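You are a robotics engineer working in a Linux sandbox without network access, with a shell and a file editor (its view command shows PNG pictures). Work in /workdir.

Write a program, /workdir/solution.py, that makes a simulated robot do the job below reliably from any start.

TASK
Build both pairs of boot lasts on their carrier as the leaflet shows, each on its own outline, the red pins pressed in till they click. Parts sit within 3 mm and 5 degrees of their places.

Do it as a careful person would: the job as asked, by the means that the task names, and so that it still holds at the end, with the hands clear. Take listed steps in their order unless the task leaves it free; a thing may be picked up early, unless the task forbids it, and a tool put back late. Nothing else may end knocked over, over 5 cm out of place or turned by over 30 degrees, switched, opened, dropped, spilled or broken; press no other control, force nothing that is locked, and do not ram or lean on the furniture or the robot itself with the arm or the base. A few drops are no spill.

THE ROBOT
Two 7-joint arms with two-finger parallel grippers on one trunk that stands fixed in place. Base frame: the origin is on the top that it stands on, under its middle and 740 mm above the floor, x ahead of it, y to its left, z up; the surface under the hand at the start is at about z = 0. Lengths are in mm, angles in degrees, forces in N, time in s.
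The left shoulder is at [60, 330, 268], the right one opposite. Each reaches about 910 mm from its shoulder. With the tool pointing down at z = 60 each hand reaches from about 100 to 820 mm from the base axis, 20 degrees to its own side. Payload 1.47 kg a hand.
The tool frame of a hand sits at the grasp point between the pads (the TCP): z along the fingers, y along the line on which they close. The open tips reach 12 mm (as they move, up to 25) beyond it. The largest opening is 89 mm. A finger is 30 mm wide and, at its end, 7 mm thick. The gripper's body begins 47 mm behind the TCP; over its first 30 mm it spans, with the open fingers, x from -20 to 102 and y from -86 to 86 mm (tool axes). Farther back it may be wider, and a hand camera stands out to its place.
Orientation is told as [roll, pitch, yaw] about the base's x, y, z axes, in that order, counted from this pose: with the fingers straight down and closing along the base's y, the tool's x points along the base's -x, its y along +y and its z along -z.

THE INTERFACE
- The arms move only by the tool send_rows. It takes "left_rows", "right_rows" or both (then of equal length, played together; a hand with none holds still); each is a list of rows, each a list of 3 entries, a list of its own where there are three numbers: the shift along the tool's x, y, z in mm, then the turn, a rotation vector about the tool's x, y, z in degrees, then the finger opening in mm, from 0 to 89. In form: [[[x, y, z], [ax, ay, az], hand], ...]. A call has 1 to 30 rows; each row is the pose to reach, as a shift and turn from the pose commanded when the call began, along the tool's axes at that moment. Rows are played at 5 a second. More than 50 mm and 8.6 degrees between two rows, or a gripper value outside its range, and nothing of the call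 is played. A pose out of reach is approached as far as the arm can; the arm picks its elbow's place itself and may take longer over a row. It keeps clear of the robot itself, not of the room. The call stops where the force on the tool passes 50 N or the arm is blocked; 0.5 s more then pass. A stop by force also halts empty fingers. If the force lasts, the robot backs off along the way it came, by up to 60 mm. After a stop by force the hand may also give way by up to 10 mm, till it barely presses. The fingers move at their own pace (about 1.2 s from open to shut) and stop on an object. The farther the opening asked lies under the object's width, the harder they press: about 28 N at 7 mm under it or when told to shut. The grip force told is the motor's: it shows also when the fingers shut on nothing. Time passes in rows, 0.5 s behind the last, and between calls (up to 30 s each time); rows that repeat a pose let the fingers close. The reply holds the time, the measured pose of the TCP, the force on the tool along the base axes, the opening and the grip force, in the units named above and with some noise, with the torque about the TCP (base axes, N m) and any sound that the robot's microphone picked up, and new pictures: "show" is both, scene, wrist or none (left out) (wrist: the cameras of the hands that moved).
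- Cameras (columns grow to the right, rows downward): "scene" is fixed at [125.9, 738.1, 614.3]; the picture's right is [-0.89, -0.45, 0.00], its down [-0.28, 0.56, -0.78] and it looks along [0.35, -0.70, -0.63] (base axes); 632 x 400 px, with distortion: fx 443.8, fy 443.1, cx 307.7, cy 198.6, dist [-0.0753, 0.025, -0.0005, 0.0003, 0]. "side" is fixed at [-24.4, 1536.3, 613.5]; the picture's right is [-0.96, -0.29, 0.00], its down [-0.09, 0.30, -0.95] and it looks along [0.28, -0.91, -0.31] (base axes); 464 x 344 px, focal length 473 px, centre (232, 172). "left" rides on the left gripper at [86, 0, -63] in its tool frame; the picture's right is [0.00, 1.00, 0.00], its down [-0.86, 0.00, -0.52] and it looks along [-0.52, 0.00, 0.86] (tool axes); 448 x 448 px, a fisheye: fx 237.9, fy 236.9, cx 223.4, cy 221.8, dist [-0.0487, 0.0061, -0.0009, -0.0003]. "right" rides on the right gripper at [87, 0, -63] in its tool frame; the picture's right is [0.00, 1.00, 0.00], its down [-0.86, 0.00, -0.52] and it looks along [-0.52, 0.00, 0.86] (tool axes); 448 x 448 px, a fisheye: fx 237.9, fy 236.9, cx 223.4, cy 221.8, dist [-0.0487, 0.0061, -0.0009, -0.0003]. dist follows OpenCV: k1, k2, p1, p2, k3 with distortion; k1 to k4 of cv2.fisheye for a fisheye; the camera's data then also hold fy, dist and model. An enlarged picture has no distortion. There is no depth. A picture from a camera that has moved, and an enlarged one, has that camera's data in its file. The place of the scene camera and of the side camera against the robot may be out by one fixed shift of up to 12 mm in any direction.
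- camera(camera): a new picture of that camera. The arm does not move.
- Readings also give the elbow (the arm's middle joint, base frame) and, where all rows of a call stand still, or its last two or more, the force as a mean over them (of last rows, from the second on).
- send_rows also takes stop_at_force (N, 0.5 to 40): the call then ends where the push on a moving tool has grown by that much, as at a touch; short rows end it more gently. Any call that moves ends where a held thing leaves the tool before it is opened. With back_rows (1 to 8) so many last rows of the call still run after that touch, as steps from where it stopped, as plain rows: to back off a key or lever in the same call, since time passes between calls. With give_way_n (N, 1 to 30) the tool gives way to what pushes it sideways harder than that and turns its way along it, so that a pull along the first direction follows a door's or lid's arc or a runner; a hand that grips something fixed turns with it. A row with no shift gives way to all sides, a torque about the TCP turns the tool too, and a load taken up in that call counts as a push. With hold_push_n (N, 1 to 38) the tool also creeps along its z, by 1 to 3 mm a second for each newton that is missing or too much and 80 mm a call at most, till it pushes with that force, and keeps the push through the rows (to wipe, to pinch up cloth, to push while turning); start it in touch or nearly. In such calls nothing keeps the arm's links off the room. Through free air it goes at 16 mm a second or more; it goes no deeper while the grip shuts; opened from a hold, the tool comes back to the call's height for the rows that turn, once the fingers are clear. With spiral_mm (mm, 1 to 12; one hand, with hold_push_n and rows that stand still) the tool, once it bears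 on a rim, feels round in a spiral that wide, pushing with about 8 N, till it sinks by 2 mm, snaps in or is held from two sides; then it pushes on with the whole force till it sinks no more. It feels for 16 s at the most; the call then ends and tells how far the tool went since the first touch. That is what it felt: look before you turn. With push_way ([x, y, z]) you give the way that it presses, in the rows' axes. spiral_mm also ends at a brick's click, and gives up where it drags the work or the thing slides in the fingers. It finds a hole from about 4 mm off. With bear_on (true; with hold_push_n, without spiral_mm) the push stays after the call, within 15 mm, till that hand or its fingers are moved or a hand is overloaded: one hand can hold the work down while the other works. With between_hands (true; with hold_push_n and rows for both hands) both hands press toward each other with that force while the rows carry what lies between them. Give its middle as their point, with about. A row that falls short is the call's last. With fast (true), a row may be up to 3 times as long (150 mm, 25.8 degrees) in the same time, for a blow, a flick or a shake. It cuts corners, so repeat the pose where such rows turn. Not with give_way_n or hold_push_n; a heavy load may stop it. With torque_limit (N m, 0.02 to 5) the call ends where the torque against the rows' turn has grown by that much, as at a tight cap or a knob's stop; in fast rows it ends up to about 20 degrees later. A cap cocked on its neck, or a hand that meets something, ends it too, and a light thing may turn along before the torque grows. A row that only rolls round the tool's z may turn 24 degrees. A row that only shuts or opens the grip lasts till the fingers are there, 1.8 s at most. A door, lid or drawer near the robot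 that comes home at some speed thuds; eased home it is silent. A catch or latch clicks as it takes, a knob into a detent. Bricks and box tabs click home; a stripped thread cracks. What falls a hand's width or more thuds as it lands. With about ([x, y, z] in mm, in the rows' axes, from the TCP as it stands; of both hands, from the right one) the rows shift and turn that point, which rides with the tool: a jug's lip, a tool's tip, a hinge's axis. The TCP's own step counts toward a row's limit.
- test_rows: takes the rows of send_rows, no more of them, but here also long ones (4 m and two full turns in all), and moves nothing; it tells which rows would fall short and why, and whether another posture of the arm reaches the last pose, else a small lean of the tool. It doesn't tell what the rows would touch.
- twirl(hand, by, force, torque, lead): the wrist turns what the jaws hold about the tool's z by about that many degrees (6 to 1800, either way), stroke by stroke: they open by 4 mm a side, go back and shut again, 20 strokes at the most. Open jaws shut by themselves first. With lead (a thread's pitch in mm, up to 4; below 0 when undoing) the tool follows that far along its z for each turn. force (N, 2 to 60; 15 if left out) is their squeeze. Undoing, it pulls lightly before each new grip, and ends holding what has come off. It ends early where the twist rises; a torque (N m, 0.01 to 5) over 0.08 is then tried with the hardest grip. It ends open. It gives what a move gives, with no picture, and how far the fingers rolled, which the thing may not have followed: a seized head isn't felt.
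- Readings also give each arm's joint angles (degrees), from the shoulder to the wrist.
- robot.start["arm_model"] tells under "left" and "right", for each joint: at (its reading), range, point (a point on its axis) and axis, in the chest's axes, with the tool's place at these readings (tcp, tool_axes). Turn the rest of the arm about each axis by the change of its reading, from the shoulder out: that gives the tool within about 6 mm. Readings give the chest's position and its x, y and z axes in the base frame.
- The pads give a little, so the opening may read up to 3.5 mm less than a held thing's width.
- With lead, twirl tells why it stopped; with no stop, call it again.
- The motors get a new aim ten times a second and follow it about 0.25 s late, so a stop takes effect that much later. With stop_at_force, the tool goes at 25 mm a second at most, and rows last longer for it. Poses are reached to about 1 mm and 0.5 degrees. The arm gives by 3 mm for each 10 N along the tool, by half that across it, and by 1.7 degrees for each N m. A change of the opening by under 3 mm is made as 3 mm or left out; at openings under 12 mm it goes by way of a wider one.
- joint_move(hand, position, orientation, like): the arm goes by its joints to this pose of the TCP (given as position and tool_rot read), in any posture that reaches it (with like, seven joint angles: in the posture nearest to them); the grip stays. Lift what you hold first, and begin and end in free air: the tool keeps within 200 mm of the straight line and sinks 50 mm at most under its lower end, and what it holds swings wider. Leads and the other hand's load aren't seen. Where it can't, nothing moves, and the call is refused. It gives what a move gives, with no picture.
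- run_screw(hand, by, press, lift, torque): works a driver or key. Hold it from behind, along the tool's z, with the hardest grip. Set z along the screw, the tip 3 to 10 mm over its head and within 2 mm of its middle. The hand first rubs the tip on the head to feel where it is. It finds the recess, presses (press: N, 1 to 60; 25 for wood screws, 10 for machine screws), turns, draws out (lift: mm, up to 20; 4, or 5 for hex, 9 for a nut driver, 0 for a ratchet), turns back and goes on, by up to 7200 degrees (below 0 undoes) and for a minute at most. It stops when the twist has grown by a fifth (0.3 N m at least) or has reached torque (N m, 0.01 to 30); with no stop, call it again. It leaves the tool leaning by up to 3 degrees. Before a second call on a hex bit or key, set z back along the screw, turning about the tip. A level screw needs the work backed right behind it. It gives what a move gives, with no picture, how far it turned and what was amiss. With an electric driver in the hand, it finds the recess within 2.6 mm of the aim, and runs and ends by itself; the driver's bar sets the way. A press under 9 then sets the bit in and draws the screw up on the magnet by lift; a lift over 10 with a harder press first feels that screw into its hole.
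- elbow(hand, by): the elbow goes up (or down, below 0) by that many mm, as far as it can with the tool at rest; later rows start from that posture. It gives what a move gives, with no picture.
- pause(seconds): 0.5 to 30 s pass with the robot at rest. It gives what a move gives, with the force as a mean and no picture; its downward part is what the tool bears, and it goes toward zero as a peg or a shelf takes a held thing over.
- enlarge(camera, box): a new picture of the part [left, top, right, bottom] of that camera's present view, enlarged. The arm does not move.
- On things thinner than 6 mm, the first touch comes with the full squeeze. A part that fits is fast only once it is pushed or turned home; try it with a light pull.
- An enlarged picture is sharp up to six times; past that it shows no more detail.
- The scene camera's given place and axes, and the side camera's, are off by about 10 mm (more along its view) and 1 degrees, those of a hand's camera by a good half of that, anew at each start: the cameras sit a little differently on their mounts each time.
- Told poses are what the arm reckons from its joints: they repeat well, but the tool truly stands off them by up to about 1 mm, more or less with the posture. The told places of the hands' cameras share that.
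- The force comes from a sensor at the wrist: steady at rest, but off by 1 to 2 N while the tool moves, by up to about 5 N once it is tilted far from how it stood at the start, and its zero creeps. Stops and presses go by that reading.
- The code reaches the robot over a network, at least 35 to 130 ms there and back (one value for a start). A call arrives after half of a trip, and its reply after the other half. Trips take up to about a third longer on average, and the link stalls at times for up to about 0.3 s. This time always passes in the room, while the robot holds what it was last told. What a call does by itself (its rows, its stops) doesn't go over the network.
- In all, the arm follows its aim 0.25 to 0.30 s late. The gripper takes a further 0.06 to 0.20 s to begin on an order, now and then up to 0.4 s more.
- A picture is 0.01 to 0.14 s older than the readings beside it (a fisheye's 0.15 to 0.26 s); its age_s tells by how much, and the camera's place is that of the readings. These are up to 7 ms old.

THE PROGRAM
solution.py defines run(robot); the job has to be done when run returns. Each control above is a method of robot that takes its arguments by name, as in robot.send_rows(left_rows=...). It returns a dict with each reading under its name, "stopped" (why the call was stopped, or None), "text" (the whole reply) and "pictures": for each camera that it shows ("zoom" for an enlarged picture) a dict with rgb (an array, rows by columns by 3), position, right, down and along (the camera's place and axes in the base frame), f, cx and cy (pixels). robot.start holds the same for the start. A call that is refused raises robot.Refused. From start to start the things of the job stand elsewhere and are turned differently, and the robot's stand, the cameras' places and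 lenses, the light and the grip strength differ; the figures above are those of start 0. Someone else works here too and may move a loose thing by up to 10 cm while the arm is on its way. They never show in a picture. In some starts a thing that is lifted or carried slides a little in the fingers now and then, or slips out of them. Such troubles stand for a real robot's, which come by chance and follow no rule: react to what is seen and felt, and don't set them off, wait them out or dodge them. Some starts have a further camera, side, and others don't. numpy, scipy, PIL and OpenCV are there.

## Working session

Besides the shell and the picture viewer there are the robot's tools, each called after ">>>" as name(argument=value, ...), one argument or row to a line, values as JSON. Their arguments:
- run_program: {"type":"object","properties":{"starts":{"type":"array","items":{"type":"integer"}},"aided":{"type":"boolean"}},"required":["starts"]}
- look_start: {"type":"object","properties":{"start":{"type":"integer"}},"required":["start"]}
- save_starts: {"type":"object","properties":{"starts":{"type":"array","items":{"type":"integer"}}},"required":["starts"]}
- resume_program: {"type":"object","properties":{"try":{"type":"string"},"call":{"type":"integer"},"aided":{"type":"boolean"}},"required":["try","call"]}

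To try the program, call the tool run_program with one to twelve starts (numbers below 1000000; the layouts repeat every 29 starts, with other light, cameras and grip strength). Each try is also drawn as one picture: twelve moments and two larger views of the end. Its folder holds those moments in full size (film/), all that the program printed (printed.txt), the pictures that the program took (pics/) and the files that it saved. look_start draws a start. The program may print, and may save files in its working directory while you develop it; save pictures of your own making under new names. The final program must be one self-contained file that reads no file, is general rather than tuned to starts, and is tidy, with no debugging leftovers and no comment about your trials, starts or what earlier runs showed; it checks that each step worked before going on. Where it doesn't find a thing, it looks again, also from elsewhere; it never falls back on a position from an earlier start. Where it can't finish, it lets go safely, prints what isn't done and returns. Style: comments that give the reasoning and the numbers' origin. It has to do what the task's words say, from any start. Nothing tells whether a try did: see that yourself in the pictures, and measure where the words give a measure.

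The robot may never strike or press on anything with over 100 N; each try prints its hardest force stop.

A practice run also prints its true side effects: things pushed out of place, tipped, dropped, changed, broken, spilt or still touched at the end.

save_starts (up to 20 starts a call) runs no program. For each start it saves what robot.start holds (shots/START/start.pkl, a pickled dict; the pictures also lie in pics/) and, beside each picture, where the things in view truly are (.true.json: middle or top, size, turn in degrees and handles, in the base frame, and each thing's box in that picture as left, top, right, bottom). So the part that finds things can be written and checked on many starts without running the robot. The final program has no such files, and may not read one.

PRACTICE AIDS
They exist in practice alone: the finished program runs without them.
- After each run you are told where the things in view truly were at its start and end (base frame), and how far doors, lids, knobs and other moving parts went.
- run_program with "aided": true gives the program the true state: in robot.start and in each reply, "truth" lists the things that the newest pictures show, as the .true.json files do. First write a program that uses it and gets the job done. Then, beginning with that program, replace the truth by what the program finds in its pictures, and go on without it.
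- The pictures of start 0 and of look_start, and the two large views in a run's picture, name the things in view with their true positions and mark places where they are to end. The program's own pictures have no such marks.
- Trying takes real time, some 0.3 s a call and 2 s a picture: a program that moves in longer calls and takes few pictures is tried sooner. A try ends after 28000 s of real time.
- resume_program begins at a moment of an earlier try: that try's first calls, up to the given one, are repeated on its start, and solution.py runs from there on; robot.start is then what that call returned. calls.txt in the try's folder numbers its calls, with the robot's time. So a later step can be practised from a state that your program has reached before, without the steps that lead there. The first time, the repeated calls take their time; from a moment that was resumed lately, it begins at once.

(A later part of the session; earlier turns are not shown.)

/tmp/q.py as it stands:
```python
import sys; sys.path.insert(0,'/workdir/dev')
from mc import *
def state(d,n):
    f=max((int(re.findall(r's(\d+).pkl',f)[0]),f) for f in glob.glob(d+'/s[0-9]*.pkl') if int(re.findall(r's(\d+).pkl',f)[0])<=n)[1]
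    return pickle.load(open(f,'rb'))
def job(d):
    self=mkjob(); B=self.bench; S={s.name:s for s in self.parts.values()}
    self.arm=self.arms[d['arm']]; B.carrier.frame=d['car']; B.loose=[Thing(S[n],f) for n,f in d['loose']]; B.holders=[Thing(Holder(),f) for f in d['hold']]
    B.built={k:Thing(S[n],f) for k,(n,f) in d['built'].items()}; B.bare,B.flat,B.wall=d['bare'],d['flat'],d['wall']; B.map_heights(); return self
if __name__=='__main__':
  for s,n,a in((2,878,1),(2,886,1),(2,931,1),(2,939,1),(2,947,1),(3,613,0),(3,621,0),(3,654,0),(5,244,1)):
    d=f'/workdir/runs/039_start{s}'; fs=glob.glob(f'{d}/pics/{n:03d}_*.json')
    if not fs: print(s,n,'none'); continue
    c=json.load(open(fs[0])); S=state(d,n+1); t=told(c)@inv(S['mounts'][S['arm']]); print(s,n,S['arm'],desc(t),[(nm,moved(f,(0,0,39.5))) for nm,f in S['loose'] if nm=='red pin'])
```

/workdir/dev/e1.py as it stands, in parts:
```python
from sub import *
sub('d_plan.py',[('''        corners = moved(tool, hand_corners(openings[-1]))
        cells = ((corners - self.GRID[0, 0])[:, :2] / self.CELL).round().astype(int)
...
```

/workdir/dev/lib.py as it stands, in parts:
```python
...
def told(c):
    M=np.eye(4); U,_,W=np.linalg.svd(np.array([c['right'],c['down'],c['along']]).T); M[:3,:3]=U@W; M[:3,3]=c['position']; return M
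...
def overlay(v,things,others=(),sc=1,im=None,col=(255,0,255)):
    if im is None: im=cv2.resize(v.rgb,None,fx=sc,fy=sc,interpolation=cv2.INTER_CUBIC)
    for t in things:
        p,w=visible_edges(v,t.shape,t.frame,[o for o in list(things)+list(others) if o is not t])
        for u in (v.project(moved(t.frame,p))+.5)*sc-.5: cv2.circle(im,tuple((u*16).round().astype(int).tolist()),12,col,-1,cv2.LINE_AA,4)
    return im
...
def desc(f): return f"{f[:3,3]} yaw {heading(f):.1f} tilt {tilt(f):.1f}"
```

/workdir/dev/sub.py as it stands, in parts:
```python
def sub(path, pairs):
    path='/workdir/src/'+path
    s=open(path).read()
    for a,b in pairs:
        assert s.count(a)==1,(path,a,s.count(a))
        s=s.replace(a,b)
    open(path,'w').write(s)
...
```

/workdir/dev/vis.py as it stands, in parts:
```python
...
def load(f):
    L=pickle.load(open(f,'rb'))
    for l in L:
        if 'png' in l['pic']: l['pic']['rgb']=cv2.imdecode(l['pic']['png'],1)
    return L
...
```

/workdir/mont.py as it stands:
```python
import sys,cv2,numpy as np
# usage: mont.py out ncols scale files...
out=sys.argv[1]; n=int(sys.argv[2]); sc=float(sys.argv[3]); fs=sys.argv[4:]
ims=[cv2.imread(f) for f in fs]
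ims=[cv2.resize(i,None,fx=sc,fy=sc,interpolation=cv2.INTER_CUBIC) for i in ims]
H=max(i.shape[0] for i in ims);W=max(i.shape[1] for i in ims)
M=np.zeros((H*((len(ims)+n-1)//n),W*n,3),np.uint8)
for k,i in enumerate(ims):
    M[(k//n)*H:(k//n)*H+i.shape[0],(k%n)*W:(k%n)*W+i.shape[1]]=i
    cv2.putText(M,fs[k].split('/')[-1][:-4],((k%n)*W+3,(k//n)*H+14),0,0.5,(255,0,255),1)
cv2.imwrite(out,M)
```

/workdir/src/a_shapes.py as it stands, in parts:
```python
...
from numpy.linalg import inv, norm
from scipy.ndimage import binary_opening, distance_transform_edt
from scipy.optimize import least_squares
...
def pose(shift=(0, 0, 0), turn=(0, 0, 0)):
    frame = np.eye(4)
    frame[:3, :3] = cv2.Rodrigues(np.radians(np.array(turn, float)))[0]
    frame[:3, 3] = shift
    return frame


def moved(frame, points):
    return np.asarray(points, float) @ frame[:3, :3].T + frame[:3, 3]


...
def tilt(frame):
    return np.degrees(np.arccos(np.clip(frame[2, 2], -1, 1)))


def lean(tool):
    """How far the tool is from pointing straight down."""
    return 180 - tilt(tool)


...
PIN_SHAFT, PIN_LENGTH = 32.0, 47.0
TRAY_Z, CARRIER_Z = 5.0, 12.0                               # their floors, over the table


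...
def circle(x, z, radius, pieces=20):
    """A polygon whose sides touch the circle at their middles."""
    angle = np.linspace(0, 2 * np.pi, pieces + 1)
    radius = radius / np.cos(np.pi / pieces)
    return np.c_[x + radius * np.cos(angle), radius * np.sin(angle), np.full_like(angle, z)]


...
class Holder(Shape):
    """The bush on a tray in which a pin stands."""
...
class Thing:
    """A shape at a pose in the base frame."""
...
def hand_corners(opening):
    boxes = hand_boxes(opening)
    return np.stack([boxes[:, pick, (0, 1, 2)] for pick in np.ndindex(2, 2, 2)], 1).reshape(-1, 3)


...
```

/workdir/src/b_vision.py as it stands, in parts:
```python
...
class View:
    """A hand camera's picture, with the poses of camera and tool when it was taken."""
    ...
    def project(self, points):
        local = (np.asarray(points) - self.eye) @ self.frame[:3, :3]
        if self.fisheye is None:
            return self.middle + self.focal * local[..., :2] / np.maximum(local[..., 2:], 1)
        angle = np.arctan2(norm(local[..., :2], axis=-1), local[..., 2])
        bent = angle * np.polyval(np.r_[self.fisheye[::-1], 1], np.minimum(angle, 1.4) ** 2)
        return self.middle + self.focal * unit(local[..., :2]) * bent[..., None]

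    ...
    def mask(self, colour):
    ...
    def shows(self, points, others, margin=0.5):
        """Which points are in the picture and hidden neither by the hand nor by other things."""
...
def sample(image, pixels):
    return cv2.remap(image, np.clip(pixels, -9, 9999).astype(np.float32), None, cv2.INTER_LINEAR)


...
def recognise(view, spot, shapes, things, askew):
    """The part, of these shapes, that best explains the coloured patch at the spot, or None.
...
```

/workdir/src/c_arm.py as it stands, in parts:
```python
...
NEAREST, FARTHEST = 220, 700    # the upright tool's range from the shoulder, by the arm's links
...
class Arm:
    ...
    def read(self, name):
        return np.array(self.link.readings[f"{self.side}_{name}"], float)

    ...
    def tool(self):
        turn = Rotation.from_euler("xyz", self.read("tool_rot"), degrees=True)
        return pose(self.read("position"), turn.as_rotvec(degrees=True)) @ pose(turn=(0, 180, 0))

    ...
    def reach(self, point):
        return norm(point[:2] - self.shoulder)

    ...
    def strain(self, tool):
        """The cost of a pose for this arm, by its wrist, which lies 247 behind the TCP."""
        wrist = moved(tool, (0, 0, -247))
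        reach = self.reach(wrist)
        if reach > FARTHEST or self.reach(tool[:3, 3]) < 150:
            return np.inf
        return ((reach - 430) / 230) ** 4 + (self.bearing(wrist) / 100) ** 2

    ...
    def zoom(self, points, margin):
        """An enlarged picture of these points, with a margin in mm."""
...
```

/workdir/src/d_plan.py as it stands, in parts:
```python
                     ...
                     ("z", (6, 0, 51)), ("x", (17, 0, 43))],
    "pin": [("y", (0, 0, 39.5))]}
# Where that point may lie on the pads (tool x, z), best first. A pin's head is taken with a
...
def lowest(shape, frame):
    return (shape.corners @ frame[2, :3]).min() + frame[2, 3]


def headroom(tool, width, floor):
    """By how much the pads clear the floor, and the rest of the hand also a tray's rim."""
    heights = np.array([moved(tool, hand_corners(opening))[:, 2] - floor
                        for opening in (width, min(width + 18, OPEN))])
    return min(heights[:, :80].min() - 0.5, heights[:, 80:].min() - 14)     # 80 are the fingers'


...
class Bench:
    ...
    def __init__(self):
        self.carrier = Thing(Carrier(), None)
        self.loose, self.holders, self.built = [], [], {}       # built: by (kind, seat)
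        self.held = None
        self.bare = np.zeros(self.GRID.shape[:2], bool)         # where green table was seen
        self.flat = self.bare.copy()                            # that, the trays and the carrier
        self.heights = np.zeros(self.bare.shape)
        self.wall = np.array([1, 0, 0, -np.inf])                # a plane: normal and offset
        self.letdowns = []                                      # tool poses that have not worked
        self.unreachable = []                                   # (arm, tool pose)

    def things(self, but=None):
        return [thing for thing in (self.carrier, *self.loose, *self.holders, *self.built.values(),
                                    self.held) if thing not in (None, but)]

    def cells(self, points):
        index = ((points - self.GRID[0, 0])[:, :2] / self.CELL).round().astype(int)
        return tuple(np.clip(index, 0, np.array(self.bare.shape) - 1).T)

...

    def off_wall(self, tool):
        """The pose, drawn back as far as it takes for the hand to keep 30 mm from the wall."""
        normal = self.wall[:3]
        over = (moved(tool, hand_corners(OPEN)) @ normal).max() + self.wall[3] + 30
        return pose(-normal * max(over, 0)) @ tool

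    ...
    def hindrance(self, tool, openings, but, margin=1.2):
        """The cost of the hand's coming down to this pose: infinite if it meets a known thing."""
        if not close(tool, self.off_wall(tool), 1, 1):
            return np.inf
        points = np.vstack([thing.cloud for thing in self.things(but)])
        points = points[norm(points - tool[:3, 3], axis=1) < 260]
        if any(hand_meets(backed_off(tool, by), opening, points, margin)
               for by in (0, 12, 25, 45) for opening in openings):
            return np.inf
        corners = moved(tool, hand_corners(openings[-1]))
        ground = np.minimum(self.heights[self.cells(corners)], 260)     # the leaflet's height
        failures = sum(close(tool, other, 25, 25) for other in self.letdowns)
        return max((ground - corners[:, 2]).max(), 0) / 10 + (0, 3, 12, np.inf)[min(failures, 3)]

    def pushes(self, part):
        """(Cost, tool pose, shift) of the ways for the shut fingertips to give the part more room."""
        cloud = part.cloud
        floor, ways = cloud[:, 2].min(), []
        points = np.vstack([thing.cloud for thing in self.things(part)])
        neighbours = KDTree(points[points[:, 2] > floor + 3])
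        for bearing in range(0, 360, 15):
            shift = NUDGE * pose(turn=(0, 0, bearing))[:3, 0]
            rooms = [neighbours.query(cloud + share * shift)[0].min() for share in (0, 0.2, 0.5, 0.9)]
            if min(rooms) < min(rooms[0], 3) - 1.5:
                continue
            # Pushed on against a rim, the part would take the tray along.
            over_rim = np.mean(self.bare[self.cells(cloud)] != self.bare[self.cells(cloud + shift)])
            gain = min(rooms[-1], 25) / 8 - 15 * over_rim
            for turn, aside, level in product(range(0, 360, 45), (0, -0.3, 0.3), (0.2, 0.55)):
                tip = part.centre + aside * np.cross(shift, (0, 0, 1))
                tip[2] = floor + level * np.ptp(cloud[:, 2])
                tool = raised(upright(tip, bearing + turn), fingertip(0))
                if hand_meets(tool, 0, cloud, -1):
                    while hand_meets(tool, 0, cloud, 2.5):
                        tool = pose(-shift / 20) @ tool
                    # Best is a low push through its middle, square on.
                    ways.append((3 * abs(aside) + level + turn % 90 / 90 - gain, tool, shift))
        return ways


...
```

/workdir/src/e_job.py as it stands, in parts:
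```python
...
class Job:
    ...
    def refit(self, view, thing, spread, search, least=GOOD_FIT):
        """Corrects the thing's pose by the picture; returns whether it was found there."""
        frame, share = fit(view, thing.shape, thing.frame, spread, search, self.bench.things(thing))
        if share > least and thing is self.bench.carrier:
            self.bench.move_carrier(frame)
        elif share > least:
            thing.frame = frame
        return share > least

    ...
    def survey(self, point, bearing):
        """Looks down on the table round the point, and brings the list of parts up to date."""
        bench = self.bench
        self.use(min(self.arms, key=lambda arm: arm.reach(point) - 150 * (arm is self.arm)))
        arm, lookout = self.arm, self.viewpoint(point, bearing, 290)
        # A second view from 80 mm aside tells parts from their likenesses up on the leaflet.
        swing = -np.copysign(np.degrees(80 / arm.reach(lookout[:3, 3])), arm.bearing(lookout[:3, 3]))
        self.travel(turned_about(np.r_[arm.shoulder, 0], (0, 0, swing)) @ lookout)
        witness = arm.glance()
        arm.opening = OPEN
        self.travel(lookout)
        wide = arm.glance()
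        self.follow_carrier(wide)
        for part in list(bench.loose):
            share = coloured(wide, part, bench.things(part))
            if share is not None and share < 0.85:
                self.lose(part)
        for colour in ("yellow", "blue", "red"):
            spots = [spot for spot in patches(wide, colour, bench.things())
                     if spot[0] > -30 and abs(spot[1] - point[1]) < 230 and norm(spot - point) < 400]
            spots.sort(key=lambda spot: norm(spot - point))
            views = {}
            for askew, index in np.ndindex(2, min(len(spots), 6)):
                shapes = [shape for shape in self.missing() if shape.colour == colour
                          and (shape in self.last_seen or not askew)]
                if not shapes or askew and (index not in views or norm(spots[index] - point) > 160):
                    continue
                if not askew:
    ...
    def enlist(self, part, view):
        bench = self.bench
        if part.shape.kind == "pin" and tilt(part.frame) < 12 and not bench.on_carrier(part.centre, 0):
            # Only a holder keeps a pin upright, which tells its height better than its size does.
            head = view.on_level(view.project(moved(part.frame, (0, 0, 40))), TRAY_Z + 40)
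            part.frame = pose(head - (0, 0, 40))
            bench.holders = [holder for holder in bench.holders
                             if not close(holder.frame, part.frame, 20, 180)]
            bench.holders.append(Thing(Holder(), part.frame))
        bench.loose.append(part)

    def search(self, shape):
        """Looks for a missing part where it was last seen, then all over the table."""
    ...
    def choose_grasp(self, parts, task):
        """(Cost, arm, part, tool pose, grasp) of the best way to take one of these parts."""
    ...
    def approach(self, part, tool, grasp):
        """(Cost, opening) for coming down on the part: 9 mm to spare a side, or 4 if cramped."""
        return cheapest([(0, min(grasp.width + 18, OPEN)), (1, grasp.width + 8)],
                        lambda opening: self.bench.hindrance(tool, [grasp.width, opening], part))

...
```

```bash
cd /workdir; python3 mont.py /tmp/m.png 3 0.9 runs/043_start6/o*wide.jpg runs/043_start6/o*zoom.jpg; grep "wrist" runs/043_start6/log.txt | head -2 | cut -c1-420;  grep "wrist" runs/043_start6/log.txt | awk '{ $1="";$2=""; print }' | sed 's/would fall short/FS/g; s/wrist//' | cut -c1-130
```

```text
 14  493.2 left 101 -30 -20 wrist [-92.6  46.  228.3] 1.45 3.95 left hand would fall short: row 1, 2, 3 (row 1: the arm would meet the robot's body; short by 53.0 mm and 6.0 degrees; another posture of the arm reaches the last pose)
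 14  493.2 left 101 -30 0 wrist [-18.   46.  233.2] 1.23 0.39 left hand would fall short: row 2, 3 (row 2: the arm would meet the robot's body; short by 29.0 mm and 0.0 degrees; no clear posture reaches the last pose from here; it does with the tool turned by [-3.0, 13.0, 7.0] degrees about the base axes)
  left 101 -30 -20  [-92.6 46. 228.3] 1.45 3.95 left hand FS: row 1, 2, 3 (row 1: the arm would meet the robot's body; short by 53
  left 101 -30 0  [-18. 46. 233.2] 1.23 0.39 left hand FS: row 2, 3 (row 2: the arm would meet the robot's body; short by 29.0 mm 
  left 101 -30 20  [ 53.7 46. 212.3] 1.00 1.73 every row is in reach
  left 101 -15 -20  [-111.6 104.5 247.6] 1.79 2.38 left hand FS: row 1, 2 (row 1: the arm would meet the robot's body; short by 83
  left 101 -15 0  [-29.3 104.5 257.9] 1.69 0.21 left hand FS: row 1, 2, 3 (row 1: the arm would meet the robot's body; short by 49
  left 101 -15 20  [ 51.6 104.5 239.4] 1.47 1.60 every row is in reach
  left 101 0 -20  [-125.8 167.3 251.4] 2.33 2.17 left hand FS: row 1, 2, 3 (row 1: the arm would meet the robot's body; short by 7
  left 101 0 0  [-41.3 167.3 266.3] 2.64 0.00 left hand FS: row 1, 2, 3 (row 1: the arm would meet the robot's body; short by 64.0
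  left 101 0 20  [ 43.1 167.3 251.4] 2.72 1.33 left hand FS: row 1, 2, 3 (row 1: the arm would meet the robot's body; short by 28.
  left 101 15 -20  [-134.3 230.1 239.4] 3.05 2.01 left hand FS: row 1, 2, 3 (row 1: the arm would meet the robot's body; short by 
  left 101 15 0  [-53.4 230.1 257.9] 4.08 0.21 left hand FS: row 1, 2, 3 (row 1: the arm would meet the robot's body; short by 104
  left 101 15 20  [ 28.9 230.1 247.6] 5.16 1.47 left hand FS: row 1, 2, 3 (row 1: the arm would meet the robot's body; short by 75
  left 101 30 -20  [-136.4 288.6 212.3] 3.81 2.17 left hand FS: row 1, 2, 3 (row 1: the arm would meet the robot's body; short by 
  left 101 30 0  [-64.7 288.6 233.2] 5.45 0.39 left hand FS: row 1, 2, 3 (row 1: the arm would meet the robot's body; short by 144
  left 101 30 20  [ 9.9 288.6 228.3] 8.32 1.68 left hand FS: row 1, 2, 3 (row 1: the arm would meet the robot's body; short by 120
  left 101 45 -20  [-132.1 338.8 172.1] 4.29 10.36 left hand FS: row 1, 2, 3 (row 1: the arm would meet the robot's body; short by
  left 101 45 0  [-74.3 338.8 194. ] 5.83 1.89 left hand FS: row 1, 2, 3 (row 1: the arm would meet the robot's body; short by 165
  left 101 45 20  [-12.6 338.8 194.7] 8.79 1.75 left hand FS: row 1, 2, 3 (row 1: the arm would meet the robot's body; short by 15
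  left -79 -30 -20  [-92.6 46. 228.3] 1.45 4.79 left hand FS: row 1, 2, 3 (row 1: the arm would meet the robot's body; short by 53
  left -79 -30 0  [-18. 46. 233.2] 1.23 5.72 left hand FS: row 2, 3 (row 2: the arm would meet the robot's body; short by 27.0 mm 
  left -79 -30 20  [ 53.7 46. 212.3] 1.00 7.25 left hand FS: row 3 (row 3: the arm would meet the robot's body; short by 31.0 mm a
  left -79 -15 -20  [-111.6 104.5 247.6] 1.79 2.38 every row is in reach
  left -79 -15 0  [-29.3 104.5 257.9] 1.69 1.08 every row is in reach
  left -79 -15 20  [ 51.6 104.5 239.4] 1.47 1.60 every row is in reach
  left -79 0 -20  [-125.8 167.3 251.4] 2.33 2.17 every row is in reach
  left -79 0 0  [-41.3 167.3 266.3] 2.64 0.00 left hand FS: row 3 (row 3: the arm would meet the robot's body; short by 25.0 mm an
  left -79 0 20  [ 43.1 167.3 251.4] 2.72 1.33 left hand FS: row 2, 3 (row 2: joint 2, 4 at its end (1 is at the shoulder); short 
  left -79 15 -20  [-134.3 230.1 239.4] 3.05 2.01 every row is in reach
  left -79 15 0  [-53.4 230.1 257.9] 4.08 0.21 left hand FS: row 2, 3 (row 2: joint 1, 4 at its end (1 is at the shoulder); short 
  left -79 15 20  [ 28.9 230.1 247.6] 5.16 1.47 left hand FS: row 1, 2, 3 (row 1: joint 2, 4 at its end (1 is at the shoulder); sh
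  left -79 30 -20  [-136.4 288.6 212.3] 3.81 2.17 every row is in reach
  left -79 30 0  [-64.7 288.6 233.2] 5.45 0.39 left hand FS: row 1, 2, 3 (row 1: joint 2, 4 at its end (1 is at the shoulder); sho
  left -79 30 20  [ 9.9 288.6 228.3] 8.32 1.68 left hand FS: row 1, 2, 3 (row 1: joint 2, 4 at its end (1 is at the shoulder); sho
  left -79 45 -20  [-132.1 338.8 172.1] 4.29 10.36 left hand FS: row 1, 2, 3 (row 1: joint 2, 4 at its end (1 is at the shoulder);
  left -79 45 0  [-74.3 338.8 194. ] 5.83 0.41 left hand FS: row 1, 2, 3 (row 1: joint 2, 4 at its end (1 is at the shoulder); sho
  left -79 45 20  [-12.6 338.8 194.7] 8.79 1.75 left hand FS: row 1, 2, 3 (row 1: joint 2, 4 at its end (1 is at the shoulder); sh
  right 101 -30 -20  [-92.6 46. 228.3] 1.26 3.95 right hand FS: row 1, 2, 3 (row 1: the arm would meet the other arm; short by 116
  right 101 -30 0  [-18. 46. 233.2] 1.04 0.39 right hand FS: row 1, 2, 3 (row 1: the arm would meet the other arm; short by 102.0 
  right 101 -30 20  [ 53.7 46. 212.3] 0.83 1.73 right hand FS: row 1, 2, 3 (row 1: the arm would meet the other arm; short by 84.0
  right 101 -15 -20  [-111.6 104.5 247.6] 1.24 2.38 right hand FS: row 1, 2, 3 (row 1: the arm would meet the other arm; short by 
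  right 101 -15 0  [-29.3 104.5 257.9] 1.03 0.21 right hand FS: row 1, 2, 3 (row 1: the arm would meet the other arm; short by 129
  right 101 -15 20  [ 51.6 104.5 239.4] 0.83 1.60 right hand FS: row 1, 2, 3 (row 1: the arm would meet the other arm; short by 11
  right 101 0 -20  [-125.8 167.3 251.4] 1.26 2.17 right hand FS: row 1, 2, 3 (row 1: the arm would meet the other arm; short by 13
  right 101 0 0  [-41.3 167.3 266.3] 1.04 0.00 right hand FS: row 1, 2, 3 (row 1: the arm would meet the other arm; short by 136.0
  right 101 0 20  [ 43.1 167.3 251.4] 0.85 1.33 right hand FS: row 1, 2, 3 (row 1: the arm would meet the other arm; short by 126.
  right 101 15 -20  [-134.3 230.1 239.4] 1.44 2.01 right hand FS: row 1, 2, 3 (row 1: the arm would meet the other arm; short by 1
  right 101 15 0  [-53.4 230.1 257.9] 1.17 0.21 right hand FS: row 1, 2, 3 (row 1: the arm would meet the other arm; short by 130.
  right 101 15 20  [ 28.9 230.1 247.6] 0.97 1.47 right hand FS: row 1, 2, 3 (row 1: the arm would meet the other arm; short by 126
  right 101 30 -20  [-136.4 288.6 212.3] 1.98 2.17 right hand FS: row 1, 2, 3 (row 1: the arm would meet the other arm; short by 1
  right 101 30 0  [-64.7 288.6 233.2] 1.61 0.39 right hand FS: row 1, 2, 3 (row 1: the arm would meet the other arm; short by 122.
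  right 101 30 20  [ 9.9 288.6 228.3] 1.37 1.68 right hand FS: row 1, 2, 3 (row 1: the arm would meet the other arm; short by 120.
  right 101 45 -20  [-132.1 338.8 172.1] 2.91 10.36 right hand FS: row 1, 2, 3 (row 1: the arm would meet the other arm; short by 
  right 101 45 0  [-74.3 338.8 194. ] 2.47 1.89 right hand FS: row 1, 2, 3 (row 1: the arm would meet the other arm; short by 145.
  right 101 45 20  [-12.6 338.8 194.7] 2.17 1.75 right hand FS: row 1, 2, 3 (row 1: the arm would meet the other arm; short by 130
  right -79 -30 -20  [-92.6 46. 228.3] 1.26 4.79 right hand FS: row 1, 2, 3 (row 1: the arm would meet the robot's body; short by 
  right -79 -30 0  [-18. 46. 233.2] 1.04 5.72 right hand FS: row 1, 2, 3 (row 1: the arm would meet the robot's body; short by 41.
  right -79 -30 20  [ 53.7 46. 212.3] 0.83 7.25 right hand FS: row 1, 2, 3 (row 1: the arm would meet the robot's body; short by 1
  right -79 -15 -20  [-111.6 104.5 247.6] 1.24 2.38 right hand FS: row 1, 2, 3 (row 1: the arm would meet the robot's body; short 
  right -79 -15 0  [-29.3 104.5 257.9] 1.03 1.08 right hand FS: row 1, 2, 3 (row 1: joint 7 at its end (1 is at the shoulder); sho
  right -79 -15 20  [ 51.6 104.5 239.4] 0.83 1.60 every row is in reach
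  right -79 0 -20  [-125.8 167.3 251.4] 1.26 2.17 right hand FS: row 1, 2, 3 (row 1: the arm would meet the robot's body; short by
  right -79 0 0  [-41.3 167.3 266.3] 1.04 0.00 right hand FS: row 1, 2, 3 (row 1: the arm would meet the other arm; short by 63.0 
  right -79 0 20  [ 43.1 167.3 251.4] 0.85 1.33 right hand FS: row 1, 2, 3 (row 1: the arm would meet the other arm; short by 53.0
  right -79 15 -20  [-134.3 230.1 239.4] 1.44 2.01 right hand FS: row 1, 2, 3 (row 1: the arm would meet the other arm; short by 1
  right -79 15 0  [-53.4 230.1 257.9] 1.17 0.21 right hand FS: row 1, 2, 3 (row 1: the arm would meet the other arm; short by 96.0
  right -79 15 20  [ 28.9 230.1 247.6] 0.97 1.47 right hand FS: row 1, 2, 3 (row 1: the arm would meet the other arm; short by 89.
  right -79 30 -20  [-136.4 288.6 212.3] 1.98 2.17 right hand FS: row 1, 2, 3 (row 1: the arm would meet the other arm; short by 1
  right -79 30 0  [-64.7 288.6 233.2] 1.61 0.39 right hand FS: row 1, 2, 3 (row 1: the arm would meet the other arm; short by 122.
  right -79 30 20  [ 9.9 288.6 228.3] 1.37 1.68 right hand FS: row 1, 2, 3 (row 1: the arm would meet the other arm; short by 109.
  right -79 45 -20  [-132.1 338.8 172.1] 2.91 10.36 right hand FS: row 1, 2, 3 (row 1: the arm would meet the other arm; short by 
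  right -79 45 0  [-74.3 338.8 194. ] 2.47 0.41 right hand FS: row 1, 2, 3 (row 1: the arm would meet the other arm; short by 146.
  right -79 45 20  [-12.6 338.8 194.7] 2.17 1.75 right hand FS: row 1, 2, 3 (row 1: the arm would meet the other arm; short by 131
```

View /tmp/m.png

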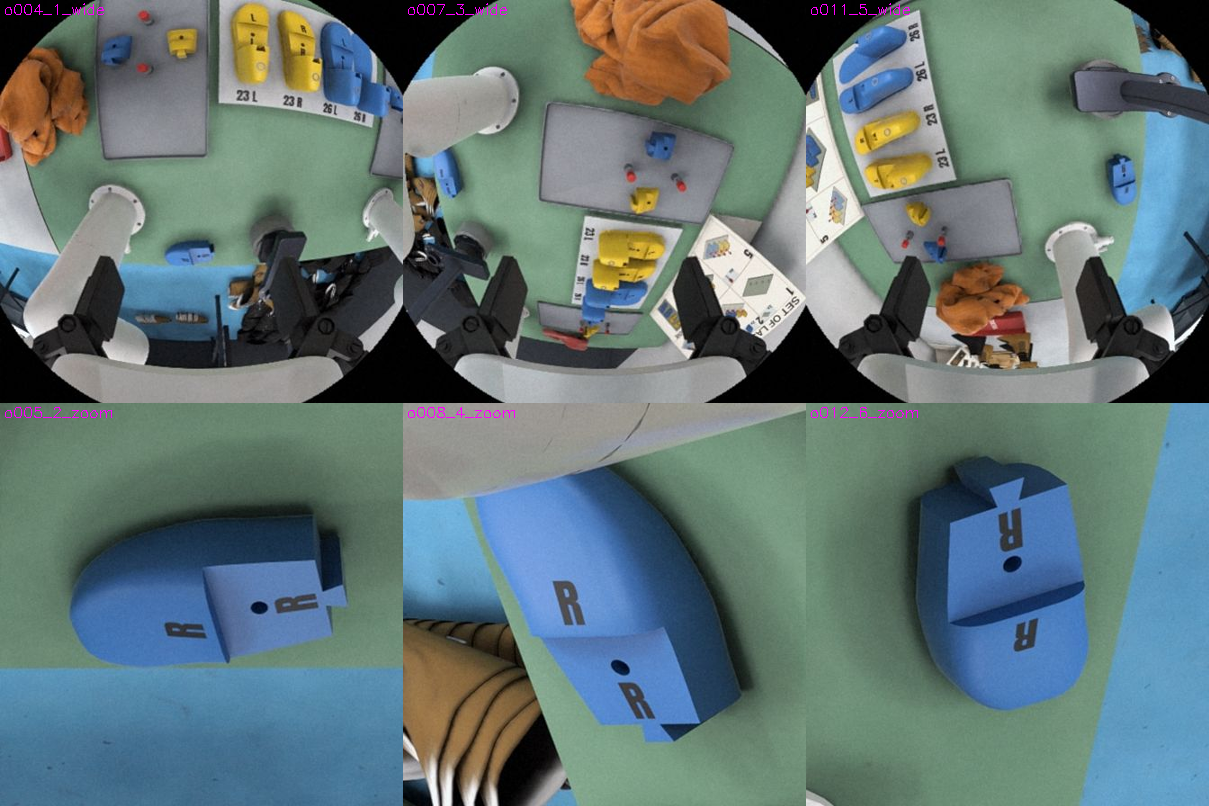

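```bash
cd /workdir; for s in 2 4; do echo == $s; awk '/===== \(.pin., 0\).* 1$/,0' runs/041_start$s/log.txt | grep "SETBACK\|INJECT\| lay \|nudge\|=====\| grasp " | sed 's/hold .*//; s/  */ /g' | cut -c1-150 | tail -32; done
```

```text
== 2
532 1048.5 SETBACK build the robot refused: it found no way there; nothing moved
532 1048.5 lay 26.80 [ 478.7 -301.4 29.5]r[-178.9 -45.4 59.3] part [ 501.8 -259.6 7. ]r[ 90. -90. -30.]
537 1067.9 ===== ('pin', 3) red pin 3
544 1079.2 nudge right [ 488.9 -324. 23.9]r[180. 0. 90.] [ 0. 35. 0.]
550 1100.5 SETBACK build the fingers cannot get at the part
550 1100.5 ===== ('pin', 3) red pin 4
560 1115.4 nudge right [ 473.1 -303.8 24.2]r[180. 0. 75.] [ 9.1 33.8 0. ]
566 1135.5 SETBACK build the fingers cannot get at the part
566 1135.5 ===== ('pin', 3) red pin 5
576 1150.1 nudge right [ 465.7 -302.1 23.9]r[ 180. 0. -105.] [ 9.1 33.8 0. ]
581 1171.0 SETBACK build the fingers cannot get at the part
581 1171.0 ===== ('pin', 3) red pin 6
591 1185.4 nudge right [ 484.5 -276.1 24.1]r[180. 0. 75.] [ 9.1 33.8 0. ]
597 1204.6 SETBACK build the fingers cannot get at the part
597 1204.6 ===== ('pin', 3) red pin 7
602 1211.2 nudge right [ 477.7 -249.6 23.6]r[180. 0. 75.] [ 9.1 33.8 0. ]
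606 1227.6 SETBACK build the fingers cannot get at the part
606 1227.6 ===== ('pin', 3) red pin 8
616 1241.9 nudge right [ 491.8 -254.4 22.8]r[180. 0. 180.] [ 0. 35. 0.]
620 1257.5 SETBACK build the fingers cannot get at the part
620 1257.5 ===== ('pin', 3) red pin 9
631 1275.1 nudge right [ 492.3 -254.4 22.8]r[180. 0. -90.] [ 0. 35. 0.]
638 1297.2 SETBACK build the fingers cannot get at the part
638 1297.2 ===== ('pin', 3) red pin 10
643 1303.6 grasp 52.03 right [ 474.4 -222.7 -18.6]r[ 5.4 -22.5 159. ] tool [ 490.5 -224.7 39.7]r[180. -23.1 173. ] 
647 1319.2 SETBACK build the part is not where it was
647 1319.2 ===== ('pin', 3) red pin 11
658 1336.9 nudge right [ 481.7 -252.3 24.2]r[180. 0. -15.] [ 9.1 33.8 0. ]
664 1357.9 SETBACK build the fingers cannot get at the part
664 1357.9 ===== ('pin', 3) red pin 12
669 1363.1 grasp 74.53 right [ 500.7 -159.7 5.3]r[-35.2 -89.1 111.3] tool [ 489.4 -205.5 26.4]r[-180. -0.8 -103.9] 
677 1379.5 lay 24.99 [ 394. -310.2 26.2]r[179. -0.2 -0.4] part [ 346.5 -310. 7.2]r[ 90. -90. 90.]
== 4
605 1134.3 grasp 56.88 left [533.3 206.2 11.3]r[129.6 -89.8 161.8] tool [515.1 252.7 33. ]r[180. -52.7 -68.6] 
614 1150.4 SETBACK build the fingers did not get round the part
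614 1150.4 ===== ('pin', 3) red pin 3
614 1150.4 grasp 59.97 left [532.1 205.5 11.8]r[-176. -88.8 105.3] tool [515.4 252.9 32.6]r[180. -53.7 -70.7] 
621 1161.9 SETBACK build the fingers did not get round the part
621 1161.9 ===== ('pin', 3) red pin 4
621 1161.9 grasp 68.92 left [532.1 205.5 11.4]r[-177.4 -89.3 106.8] tool [515.5 252.8 32.6]r[180. -53.2 -70.7] 
628 1173.4 SETBACK build the fingers did not get round the part
628 1173.4 ===== ('pin', 3) red pin 5
628 1173.4 grasp 74.51 left [531.8 205.4 12.3]r[179.5 -88.6 109.8] tool [515.9 250.7 31.6]r[-180. 1.4 109.3] 
636 1193.5 SETBACK build the fingers did not get round the part
636 1193.5 ===== ('pin', 3) red pin 6
636 1193.5 grasp 74.52 left [533.1 204.5 10.7]r[-47.4 -89.4 -22.4] tool [522.3 234. 31.4]r[180. 0.4 -69.8] 
646 1215.1 SETBACK build the fingers did not get round the part
646 1215.1 ===== ('pin', 3) red pin 7
646 1215.1 grasp 76.38 left [532.1 205.8 11.9]r[-154.8 -89.1 84.3] tool [519.2 242.2 35.4]r[180. -29.2 109.5] 
654 1233.4 SETBACK build the fingers did not get round the part
654 1233.4 ===== ('pin', 3) red pin 8
654 1233.4 grasp 77.03 left [532.4 205.1 9.2]r[ -2.7 -88.1 -67.9] tool [519.1 242.8 34.6]r[180. 28.1 109.4] 
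661 1247.1 SETBACK build the fingers did not get round the part
661 1247.1 ===== ('pin', 3) red pin 9
661 1247.1 grasp 77.51 left [532.3 205.2 11.8]r[-96.4 -89.4 25.6] tool [516.6 250. 32.2]r[180. 0.1 109.2] 
668 1259.9 SETBACK build the fingers did not get round the part
668 1259.9 ===== ('pin', 3) red pin 10
668 1259.9 grasp 77.52 left [533.2 204.4 11.4]r[-79.3 -89.5 9.3] tool [522.5 234. 31.9]r[-180. 0.1 -70. ] 
676 1277.7 SETBACK build the fingers did not get round the part
676 1277.7 ===== ('pin', 3) red pin 11
676 1277.7 grasp 79.38 left [532. 205.8 11.8]r[-148.2 -89.2 77.7] tool [519.1 242.2 35.5]r[180. -29.3 109.5] 
684 1295.9 SETBACK build the fingers did not get round the part
684 1295.9 ===== ('pin', 3) red pin 12
684 1295.9 grasp 80.08 left [532.4 205. 10.5]r[ -2.3 -89.2 -68.6] tool [519.2 243.2 35.2]r[-180. 29.2 109.1] 
691 1309.6 SETBACK build the fingers did not get round the part
```

```bash
cd /workdir; awk '$1>=508 && $1<=545' runs/041_start2/log.txt | sed 's/  */ /g' | cut -c1-200; awk '$1>=628 && $1<=646' runs/041_start4/log.txt | sed 's/  */ /g' | cut -c1-200; python3 mont.py /tmp/m.png 3 0.9 $(ls runs/041_start2/o54[1-4]*rec* | tail -1) $(ls runs/041_start2/o54[1-4]*carr*|head -1) $(ls runs/041_start2/o64[1-3]*rec* | tail -1) $(ls runs/041_start4/o63[0-6]* | head -2) $(ls runs/041_start4/o64[0-6]* | tail -1)
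```

```text
508 983.2 fit carrier 1.00 [ 0.6 -0.2 0.1]r[ 0. 0. -0.]
509 983.2 spot red 0 [214.8 119.8 35. ] ('red pin', None) [156.4 122.7 9.4]r[-178.2 -86.2 -3.6]
509 983.2 grasp 59.02 left [156.4 122.7 9.4]r[-178.2 -86.2 -3.6] tool [207.6 121.1 27.8]r[180. -56.3 178.2] hold [13. -0. 52.8]r[-180. 37.5 0. ] 13.79
510 991.8 J left [102.5, -54.2, -77.8, 148.3, -9.3, 68.6, -103.4] [233.8, 117.8, 162.5] [-0.1, 46.8, 29.1]
513 994.0 fit red pin 0.44 [-4.7 -1.1 1.7]r[-2.7 8.6 -0.3]
513 994.0 fit red pin 0.93 [7.7 1.1 3.9]r[ 0.6 -5.5 -0.3]
513 994.0 grasp 61.44 right [160.7 121.4 16.8]r[178.8 -80.6 0. ] tool [210.8 120.3 31.9]r[-180. -54.4 178.8] hold [16.9 -0. 49.4]r[-180. 45. 0.] 13.79
514 1002.1 J left [21.6, -39.3, -49.4, 132.7, -22.3, 70.4, -46.6] [365.5, 542.0, 271.5] [0.0, 9.7, 148.8]
518 1014.2 J right [129.7, -41.8, -82.3, 133.4, 4.8, 62.5, -101.9] [242.3, 6.8, 203.3] [0.2, 46.4, -27.2]
524 1022.7 fit red pin 0.92 [ 1.3 -0. 1. ]r[ 0.1 -0.3 0.1]
526 1028.9 fit red pin 0.98 [ 0.1 0.5 -0.2]r[-0.1 0.6 0.7]
527 1031.1 gripped 13.79 13.60
528 1037.9 J right [27.9, -34.4, 41.9, 158.1, 38.2, 39.5, -32.6] [194.1, -4.3, 154.7] [0.1, 14.7, -108.1]
529 1045.8 J right [56.4, -115.6, -77.6, 181.1, -47.1, 88.9, 135.0] [164.0, -164.0, 156.4] [0.4, -39.2, 109.1]
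529 1045.8 TEXT right hand out of reach, approached as far as the arm can: row 29 (row 29: joint 2, 4 at its end (1 is at the shoulder); short by 5.0 mm and 5.0 degrees)
530 1046.9 TEXT right hand out of reach, approached as far as the arm can: row 2 (row 2: joint 2, 4 at its end (1 is at the shoulder); short by 5.0 mm and 4.0 degrees)
532 1048.5 SETBACK build the robot refused: it found no way there; nothing moved
532 1048.5 lay 26.80 [ 478.7 -301.4 29.5]r[-178.9 -45.4 59.3] part [ 501.8 -259.6 7. ]r[ 90. -90. -30.]
533 1055.8 J right [70.8, -97.5, -82.4, 151.7, -79.7, 61.0, -10.3] [457.8, -292.6, 159.6] [-0.7, 39.8, -129.0]
535 1064.2 STOP stopped in row 30 (right hand): the force on the tool changed by as much as was asked; the
535 1064.2 laid [-1. 0.8 -0. ]r[-0. 0. -0.1]
537 1067.9 ===== ('pin', 3) red pin 3
538 1073.3 J right [106.8, -42.9, -83.2, 97.9, -42.4, 89.1, 36.2] [562.3, -357.3, 289.9] [0.1, -0.3, 170.9]
543 1079.2 fit carrier 1.00 [-0.7 2.8 -0.1]r[-0. 0. 0.3]
544 1079.2 spot red 0 [ 495.5 -294.1 35. ] ('red pin', 0.927536231884058) [ 500.5 -261.6 3.4]r[-102.4 -89.9 162.9]
544 1079.2 nudge right [ 488.9 -324. 23.9]r[180. 0. 90.] [ 0. 35. 0.]
545 1088.2 J right [0.0, -0.1, 0.7, 133.7, -0.1, 46.4, -89.2] [489.5, -324.6, 134.1] [0.0, 0.0, -90.0]
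628 1173.4 SETBACK build the fingers did not get round the part
628 1173.4 ===== ('pin', 3) red pin 5
628 1173.4 grasp 74.51 left [531.8 205.4 12.3]r[179.5 -88.6 109.8] tool [515.9 250.7 31.6]r[-180. 1.4 109.3] hold [-47.5 -0. 20.5]r[-0. 90. 0.] 13.79
629 1181.6 J left [95.3, 57.9, -91.9, 126.1, 54.1, 62.7, 37.4] [516.2, 250.7, 133.0] [-0.1, 12.9, -118.5]
632 1184.5 fit red pin 0.94 [-1.7 0.5 -0.5]r[0.1 1.6 0.2]
633 1190.6 STOP stopped in row 27 (left hand): the force on the tool changed by as much as was asked; the 
635 1191.7 fit red pin 0.86 [ 0.1 0.5 -0.7]r[0.8 0.2 0.3]
636 1193.5 SETBACK build the fingers did not get round the part
636 1193.5 ===== ('pin', 3) red pin 6
636 1193.5 grasp 74.52 left [533.1 204.5 10.7]r[-47.4 -89.4 -22.4] tool [522.3 234. 31.4]r[180. 0.4 -69.8] hold [31.5 -0. 20.5]r[-180. 90. 0.] 13.95
637 1200.6 J left [89.2, 24.0, -84.3, 120.1, 27.6, 60.5, -64.8] [522.0, 235.5, 177.8] [-0.1, -0.2, 124.1]
642 1206.0 fit red pin 0.73 [0.9 0.4 1.1]r[0.7 0.2 0.2]
643 1212.3 STOP stopped in row 27 (left hand): the force on the tool changed by as much as was asked; the 
645 1213.3 fit red pin 0.96 [ 0.3 -0.9 0.4]r[-1.5 -1.4 0.3]
646 1215.1 SETBACK build the fingers did not get round the part
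646 1215.1 ===== ('pin', 3) red pin 7
646 1215.1 grasp 76.38 left [532.1 205.8 11.9]r[-154.8 -89.1 84.3] tool [519.2 242.2 35.4]r[180. -29.2 109.5] hold [-45.2 -0. 1.7]r[ 0. 60. 0.] 13.79
```

View /tmp/m.png

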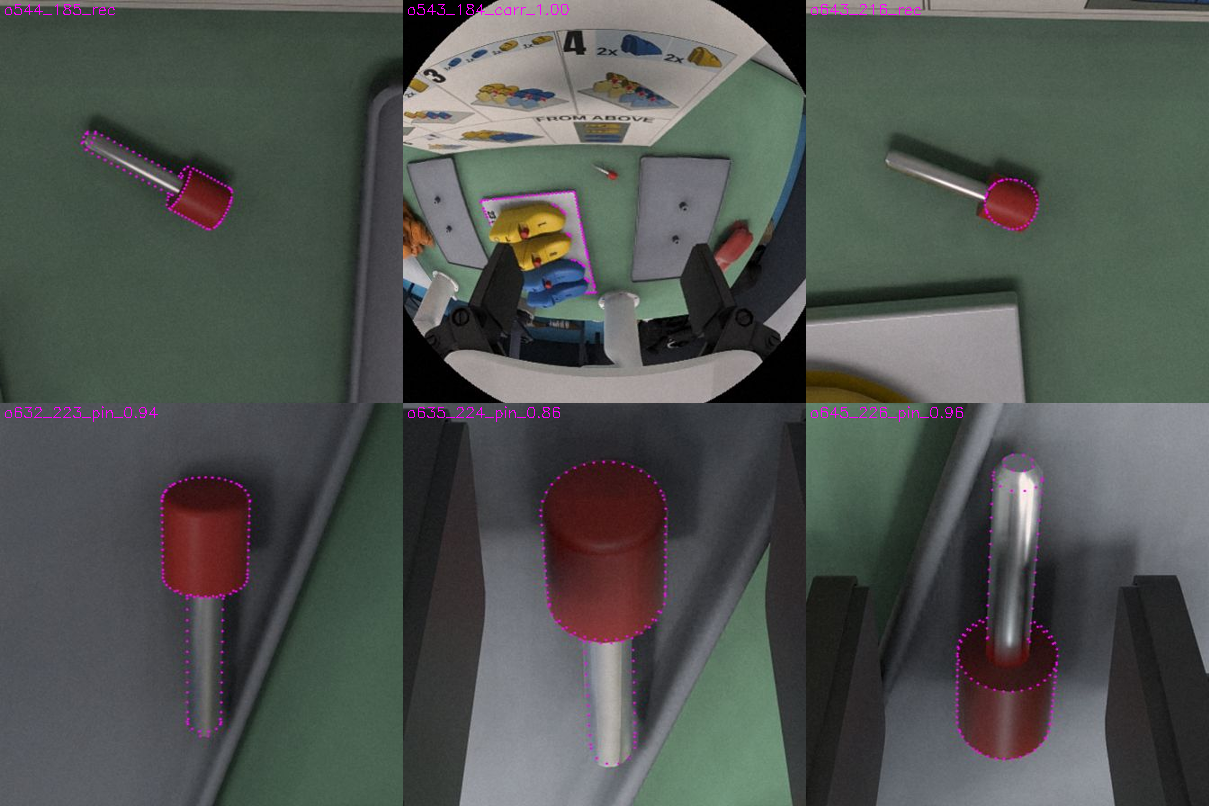

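```bash
cd /workdir; sed -n '633,636p' runs/041_start4/calls.txt | cut -c1-200; cd dev; python3 - <<'E'
exec(open('/tmp/q.py').read().split("if __name__")[0])
d='/workdir/runs/041_start4'; S=state(d,630)
for f in sorted(glob.glob(d+'/pics/6[1-9]*zoom.json')):
    c=json.load(open(f)); t=told(c)@inv(S['mounts'][0])
    if t[2,3]<60: print(f[-14:],desc(t),'tips',moved(t,hand_corners(32))[:,2].min().round(1))
E
```

```text
633 1191.7 s send_rows
634 1191.8 s enlarge
635 1193.5 s send_rows
636 1200.6 s send_rows
/668_zoom.json [516.04 260.9   47.21] yaw 110.0 tilt 127.1 tips 20.0
/675_zoom.json [515.45 260.66  47.36] yaw 109.1 tilt 127.5 tips 20.0
/682_zoom.json [514.47 259.66  47.41] yaw 109.1 tilt 127.1 tips 20.2
/691_zoom.json [516.6  251.76  48.39] yaw -71.0 tilt 179.6 tips 23.2
```

```bash
cd /workdir/dev && python3 - <<'E'
from sub import *
sub('a_shapes.py',[
("import binary_opening, distance","import binary_dilation, binary_opening, distance"),
("""TRAY_Z, CARRIER_Z = 5.0, 12.0                               # their floors, over the table
""","""TRAY_Z, RIM_Z, CARRIER_Z = 5.0, 19.0, 12.0                  # heights over the table
""")])
sub('c_arm.py',[("if reach > FARTHEST or self.reach(tool[:3, 3]) < 150:","if not NEAREST - 30 < reach < FARTHEST or self.reach(tool[:3, 3]) < 110:")])
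sub('d_plan.py',[
('''    "pin": [("y", (0, 0, 39.5))]}''','''    "pin": [("y", (0, 0, 39.5)), ("z", (0, 0, 23.5))]}      # by its ends if it lies along a rim'''),
('''        self.wall = np''','''        self.rims = np.empty((0, 3))                            # points of those near a fallen pin
        self.wall = np'''),
('''    def cells(self''','''    def obstacles(self, but):
        return np.vstack([self.rims] + [thing.cloud for thing in self.things(but)])

    def cells(self'''),
('''    def off_wall(self''','''    def map_rims(self, view, centre):
        """A tray's rim, 4 mm thick, stands where the table's green ends at its foot or its top."""
        foot = np.moveaxis(np.mgrid[-50:51:2, -50:51:2, 0:1], 0, -1)[:, :, 0] + centre * (1, 1, 0)
        top = foot + (0, 0, RIM_Z)
        table = sum(sample(view.mask("green"), view.project(level)) for level in (foot, top)) > 0
        rims = top[binary_dilation(binary_opening(table), iterations=2)
                   & binary_opening(~table, iterations=5)]      # a pin is narrower than a tray
        rims = rims[view.shows(rims, self.things())]
        self.rims = np.vstack([rims * (1, 1, share) for share in (0.5, 0.75, 1)])

    def off_wall(self'''),
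('''        points = np.vstack([thing.cloud for thing in self.things(but)])
        points = points[norm''','''        points = self.obstacles(but)
        points = points[norm'''),
('''        points = np.vstack([thing.cloud for thing in self.things(part)])
''','''        points = self.obstacles(part)
''')])
sub('e_job.py',[("if spot[0] > -30 and abs","if spot[0] > -120 and abs"),
('''            bench.holders.append(Thing(Holder(), part.frame))
''','''            bench.holders.append(Thing(Holder(), part.frame))
        elif part.shape.kind == "pin":
            bench.map_rims(view, part.centre)
'''),
('''            thing.frame = frame
        return share''','''            thing.frame = unsunk(view, thing.shape, frame)
        return share'''),
('''        bench = self.bench
        if part.shape.kind == "pin" and tilt''','''        bench, part.frame = self.bench, unsunk(view, part.shape, part.frame)
        if part.shape.kind == "pin" and tilt''')])
sub('d_plan.py',[('''def headroom(''','''def unsunk(view, shape, frame):
    """What seems to lie under the table's top is in truth that much nearer to the camera."""
    way = view.eye - moved(frame, shape.centre)
    return pose(way / way[2] * max(-lowest(shape, frame), 0)) @ frame


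def headroom(''')])
E
cat > /tmp/r.py <<'E'
exec(open('/tmp/q.py').read().split("if __name__")[0])
def loadv(f):
    d=pickle.load(open(f,'rb')); v=View.__new__(View); v.__dict__.update(d['view']); v.rgb=cv2.imdecode(d['png'],1)
    v.hsv=cv2.cvtColor(cv2.GaussianBlur(v.rgb,(0,0),.8),cv2.COLOR_RGB2HSV); v.blurs,v.masks={}, {}; return v,d
if __name__=='__main__':
  ims=[]
  for r in ('041_start4','041_start2','041_start3'):
    for f in sorted(glob.glob(f'/workdir/runs/{r}/v*.pkl'))[:7]:
        v,d=loadv(f)
        if d['shapes']!=['red pin']: continue
        n=int(f[-7:-4]); J=job(state(f'/workdir/runs/{r}',n)); B=J.bench; sh=J.parts['pin',0]
        p=recognise(v,d['spot'],[sh],B.things(),False)
        if not p or tilt(p.frame)<12: continue
        J.enlist(p,v); task=[t for t in J.parts if t not in B.built][0]; t=time.time(); c=J.choose_grasp([p],task)
        print(r,n,desc(p.frame),len(B.rims),round(c[0],1),len(c)>1 and (c[1].side,round(lean(c[3])),round(c[4].width),J.approach(*c[2:])),round(time.time()-t))
        im=overlay(v,[p])
        for u in v.project(B.rims[B.rims[:,2]>18]): cv2.circle(im,tuple(u.round().astype(int).tolist()),1,(255,255,0),-1)
        ims.append(cv2.resize(im,(300,300)))
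  ims=(ims+[ims[0]*0]*12)[:12]; cv2.imwrite('/tmp/m.png',np.vstack([np.hstack(ims[i:i+4]) for i in(0,4,8)])[:,:,::-1])
E
python3 /tmp/r.py
```

```text
Traceback (most recent call last):
  File "<stdin>", line 8, in <module>
  File "/workdir/dev/sub.py", line 5, in sub
    assert s.count(a)==1,(path,a,s.count(a))
           ^^^^^^^^^^^^^
AssertionError: ('/workdir/src/d_plan.py', '        self.wall = np', 2)
Traceback (most recent call last):
  File "/tmp/r.py", line 15, in <module>
    print(r,n,desc(p.frame),len(B.rims),round(c[0],1),len(c)>1 and (c[1].side,round(lean(c[3])),round(c[4].width),J.approach(*c[2:])),round(time.time()-t))
                                ^^^^^^
AttributeError: 'Bench' object has no attribute 'rims'
```

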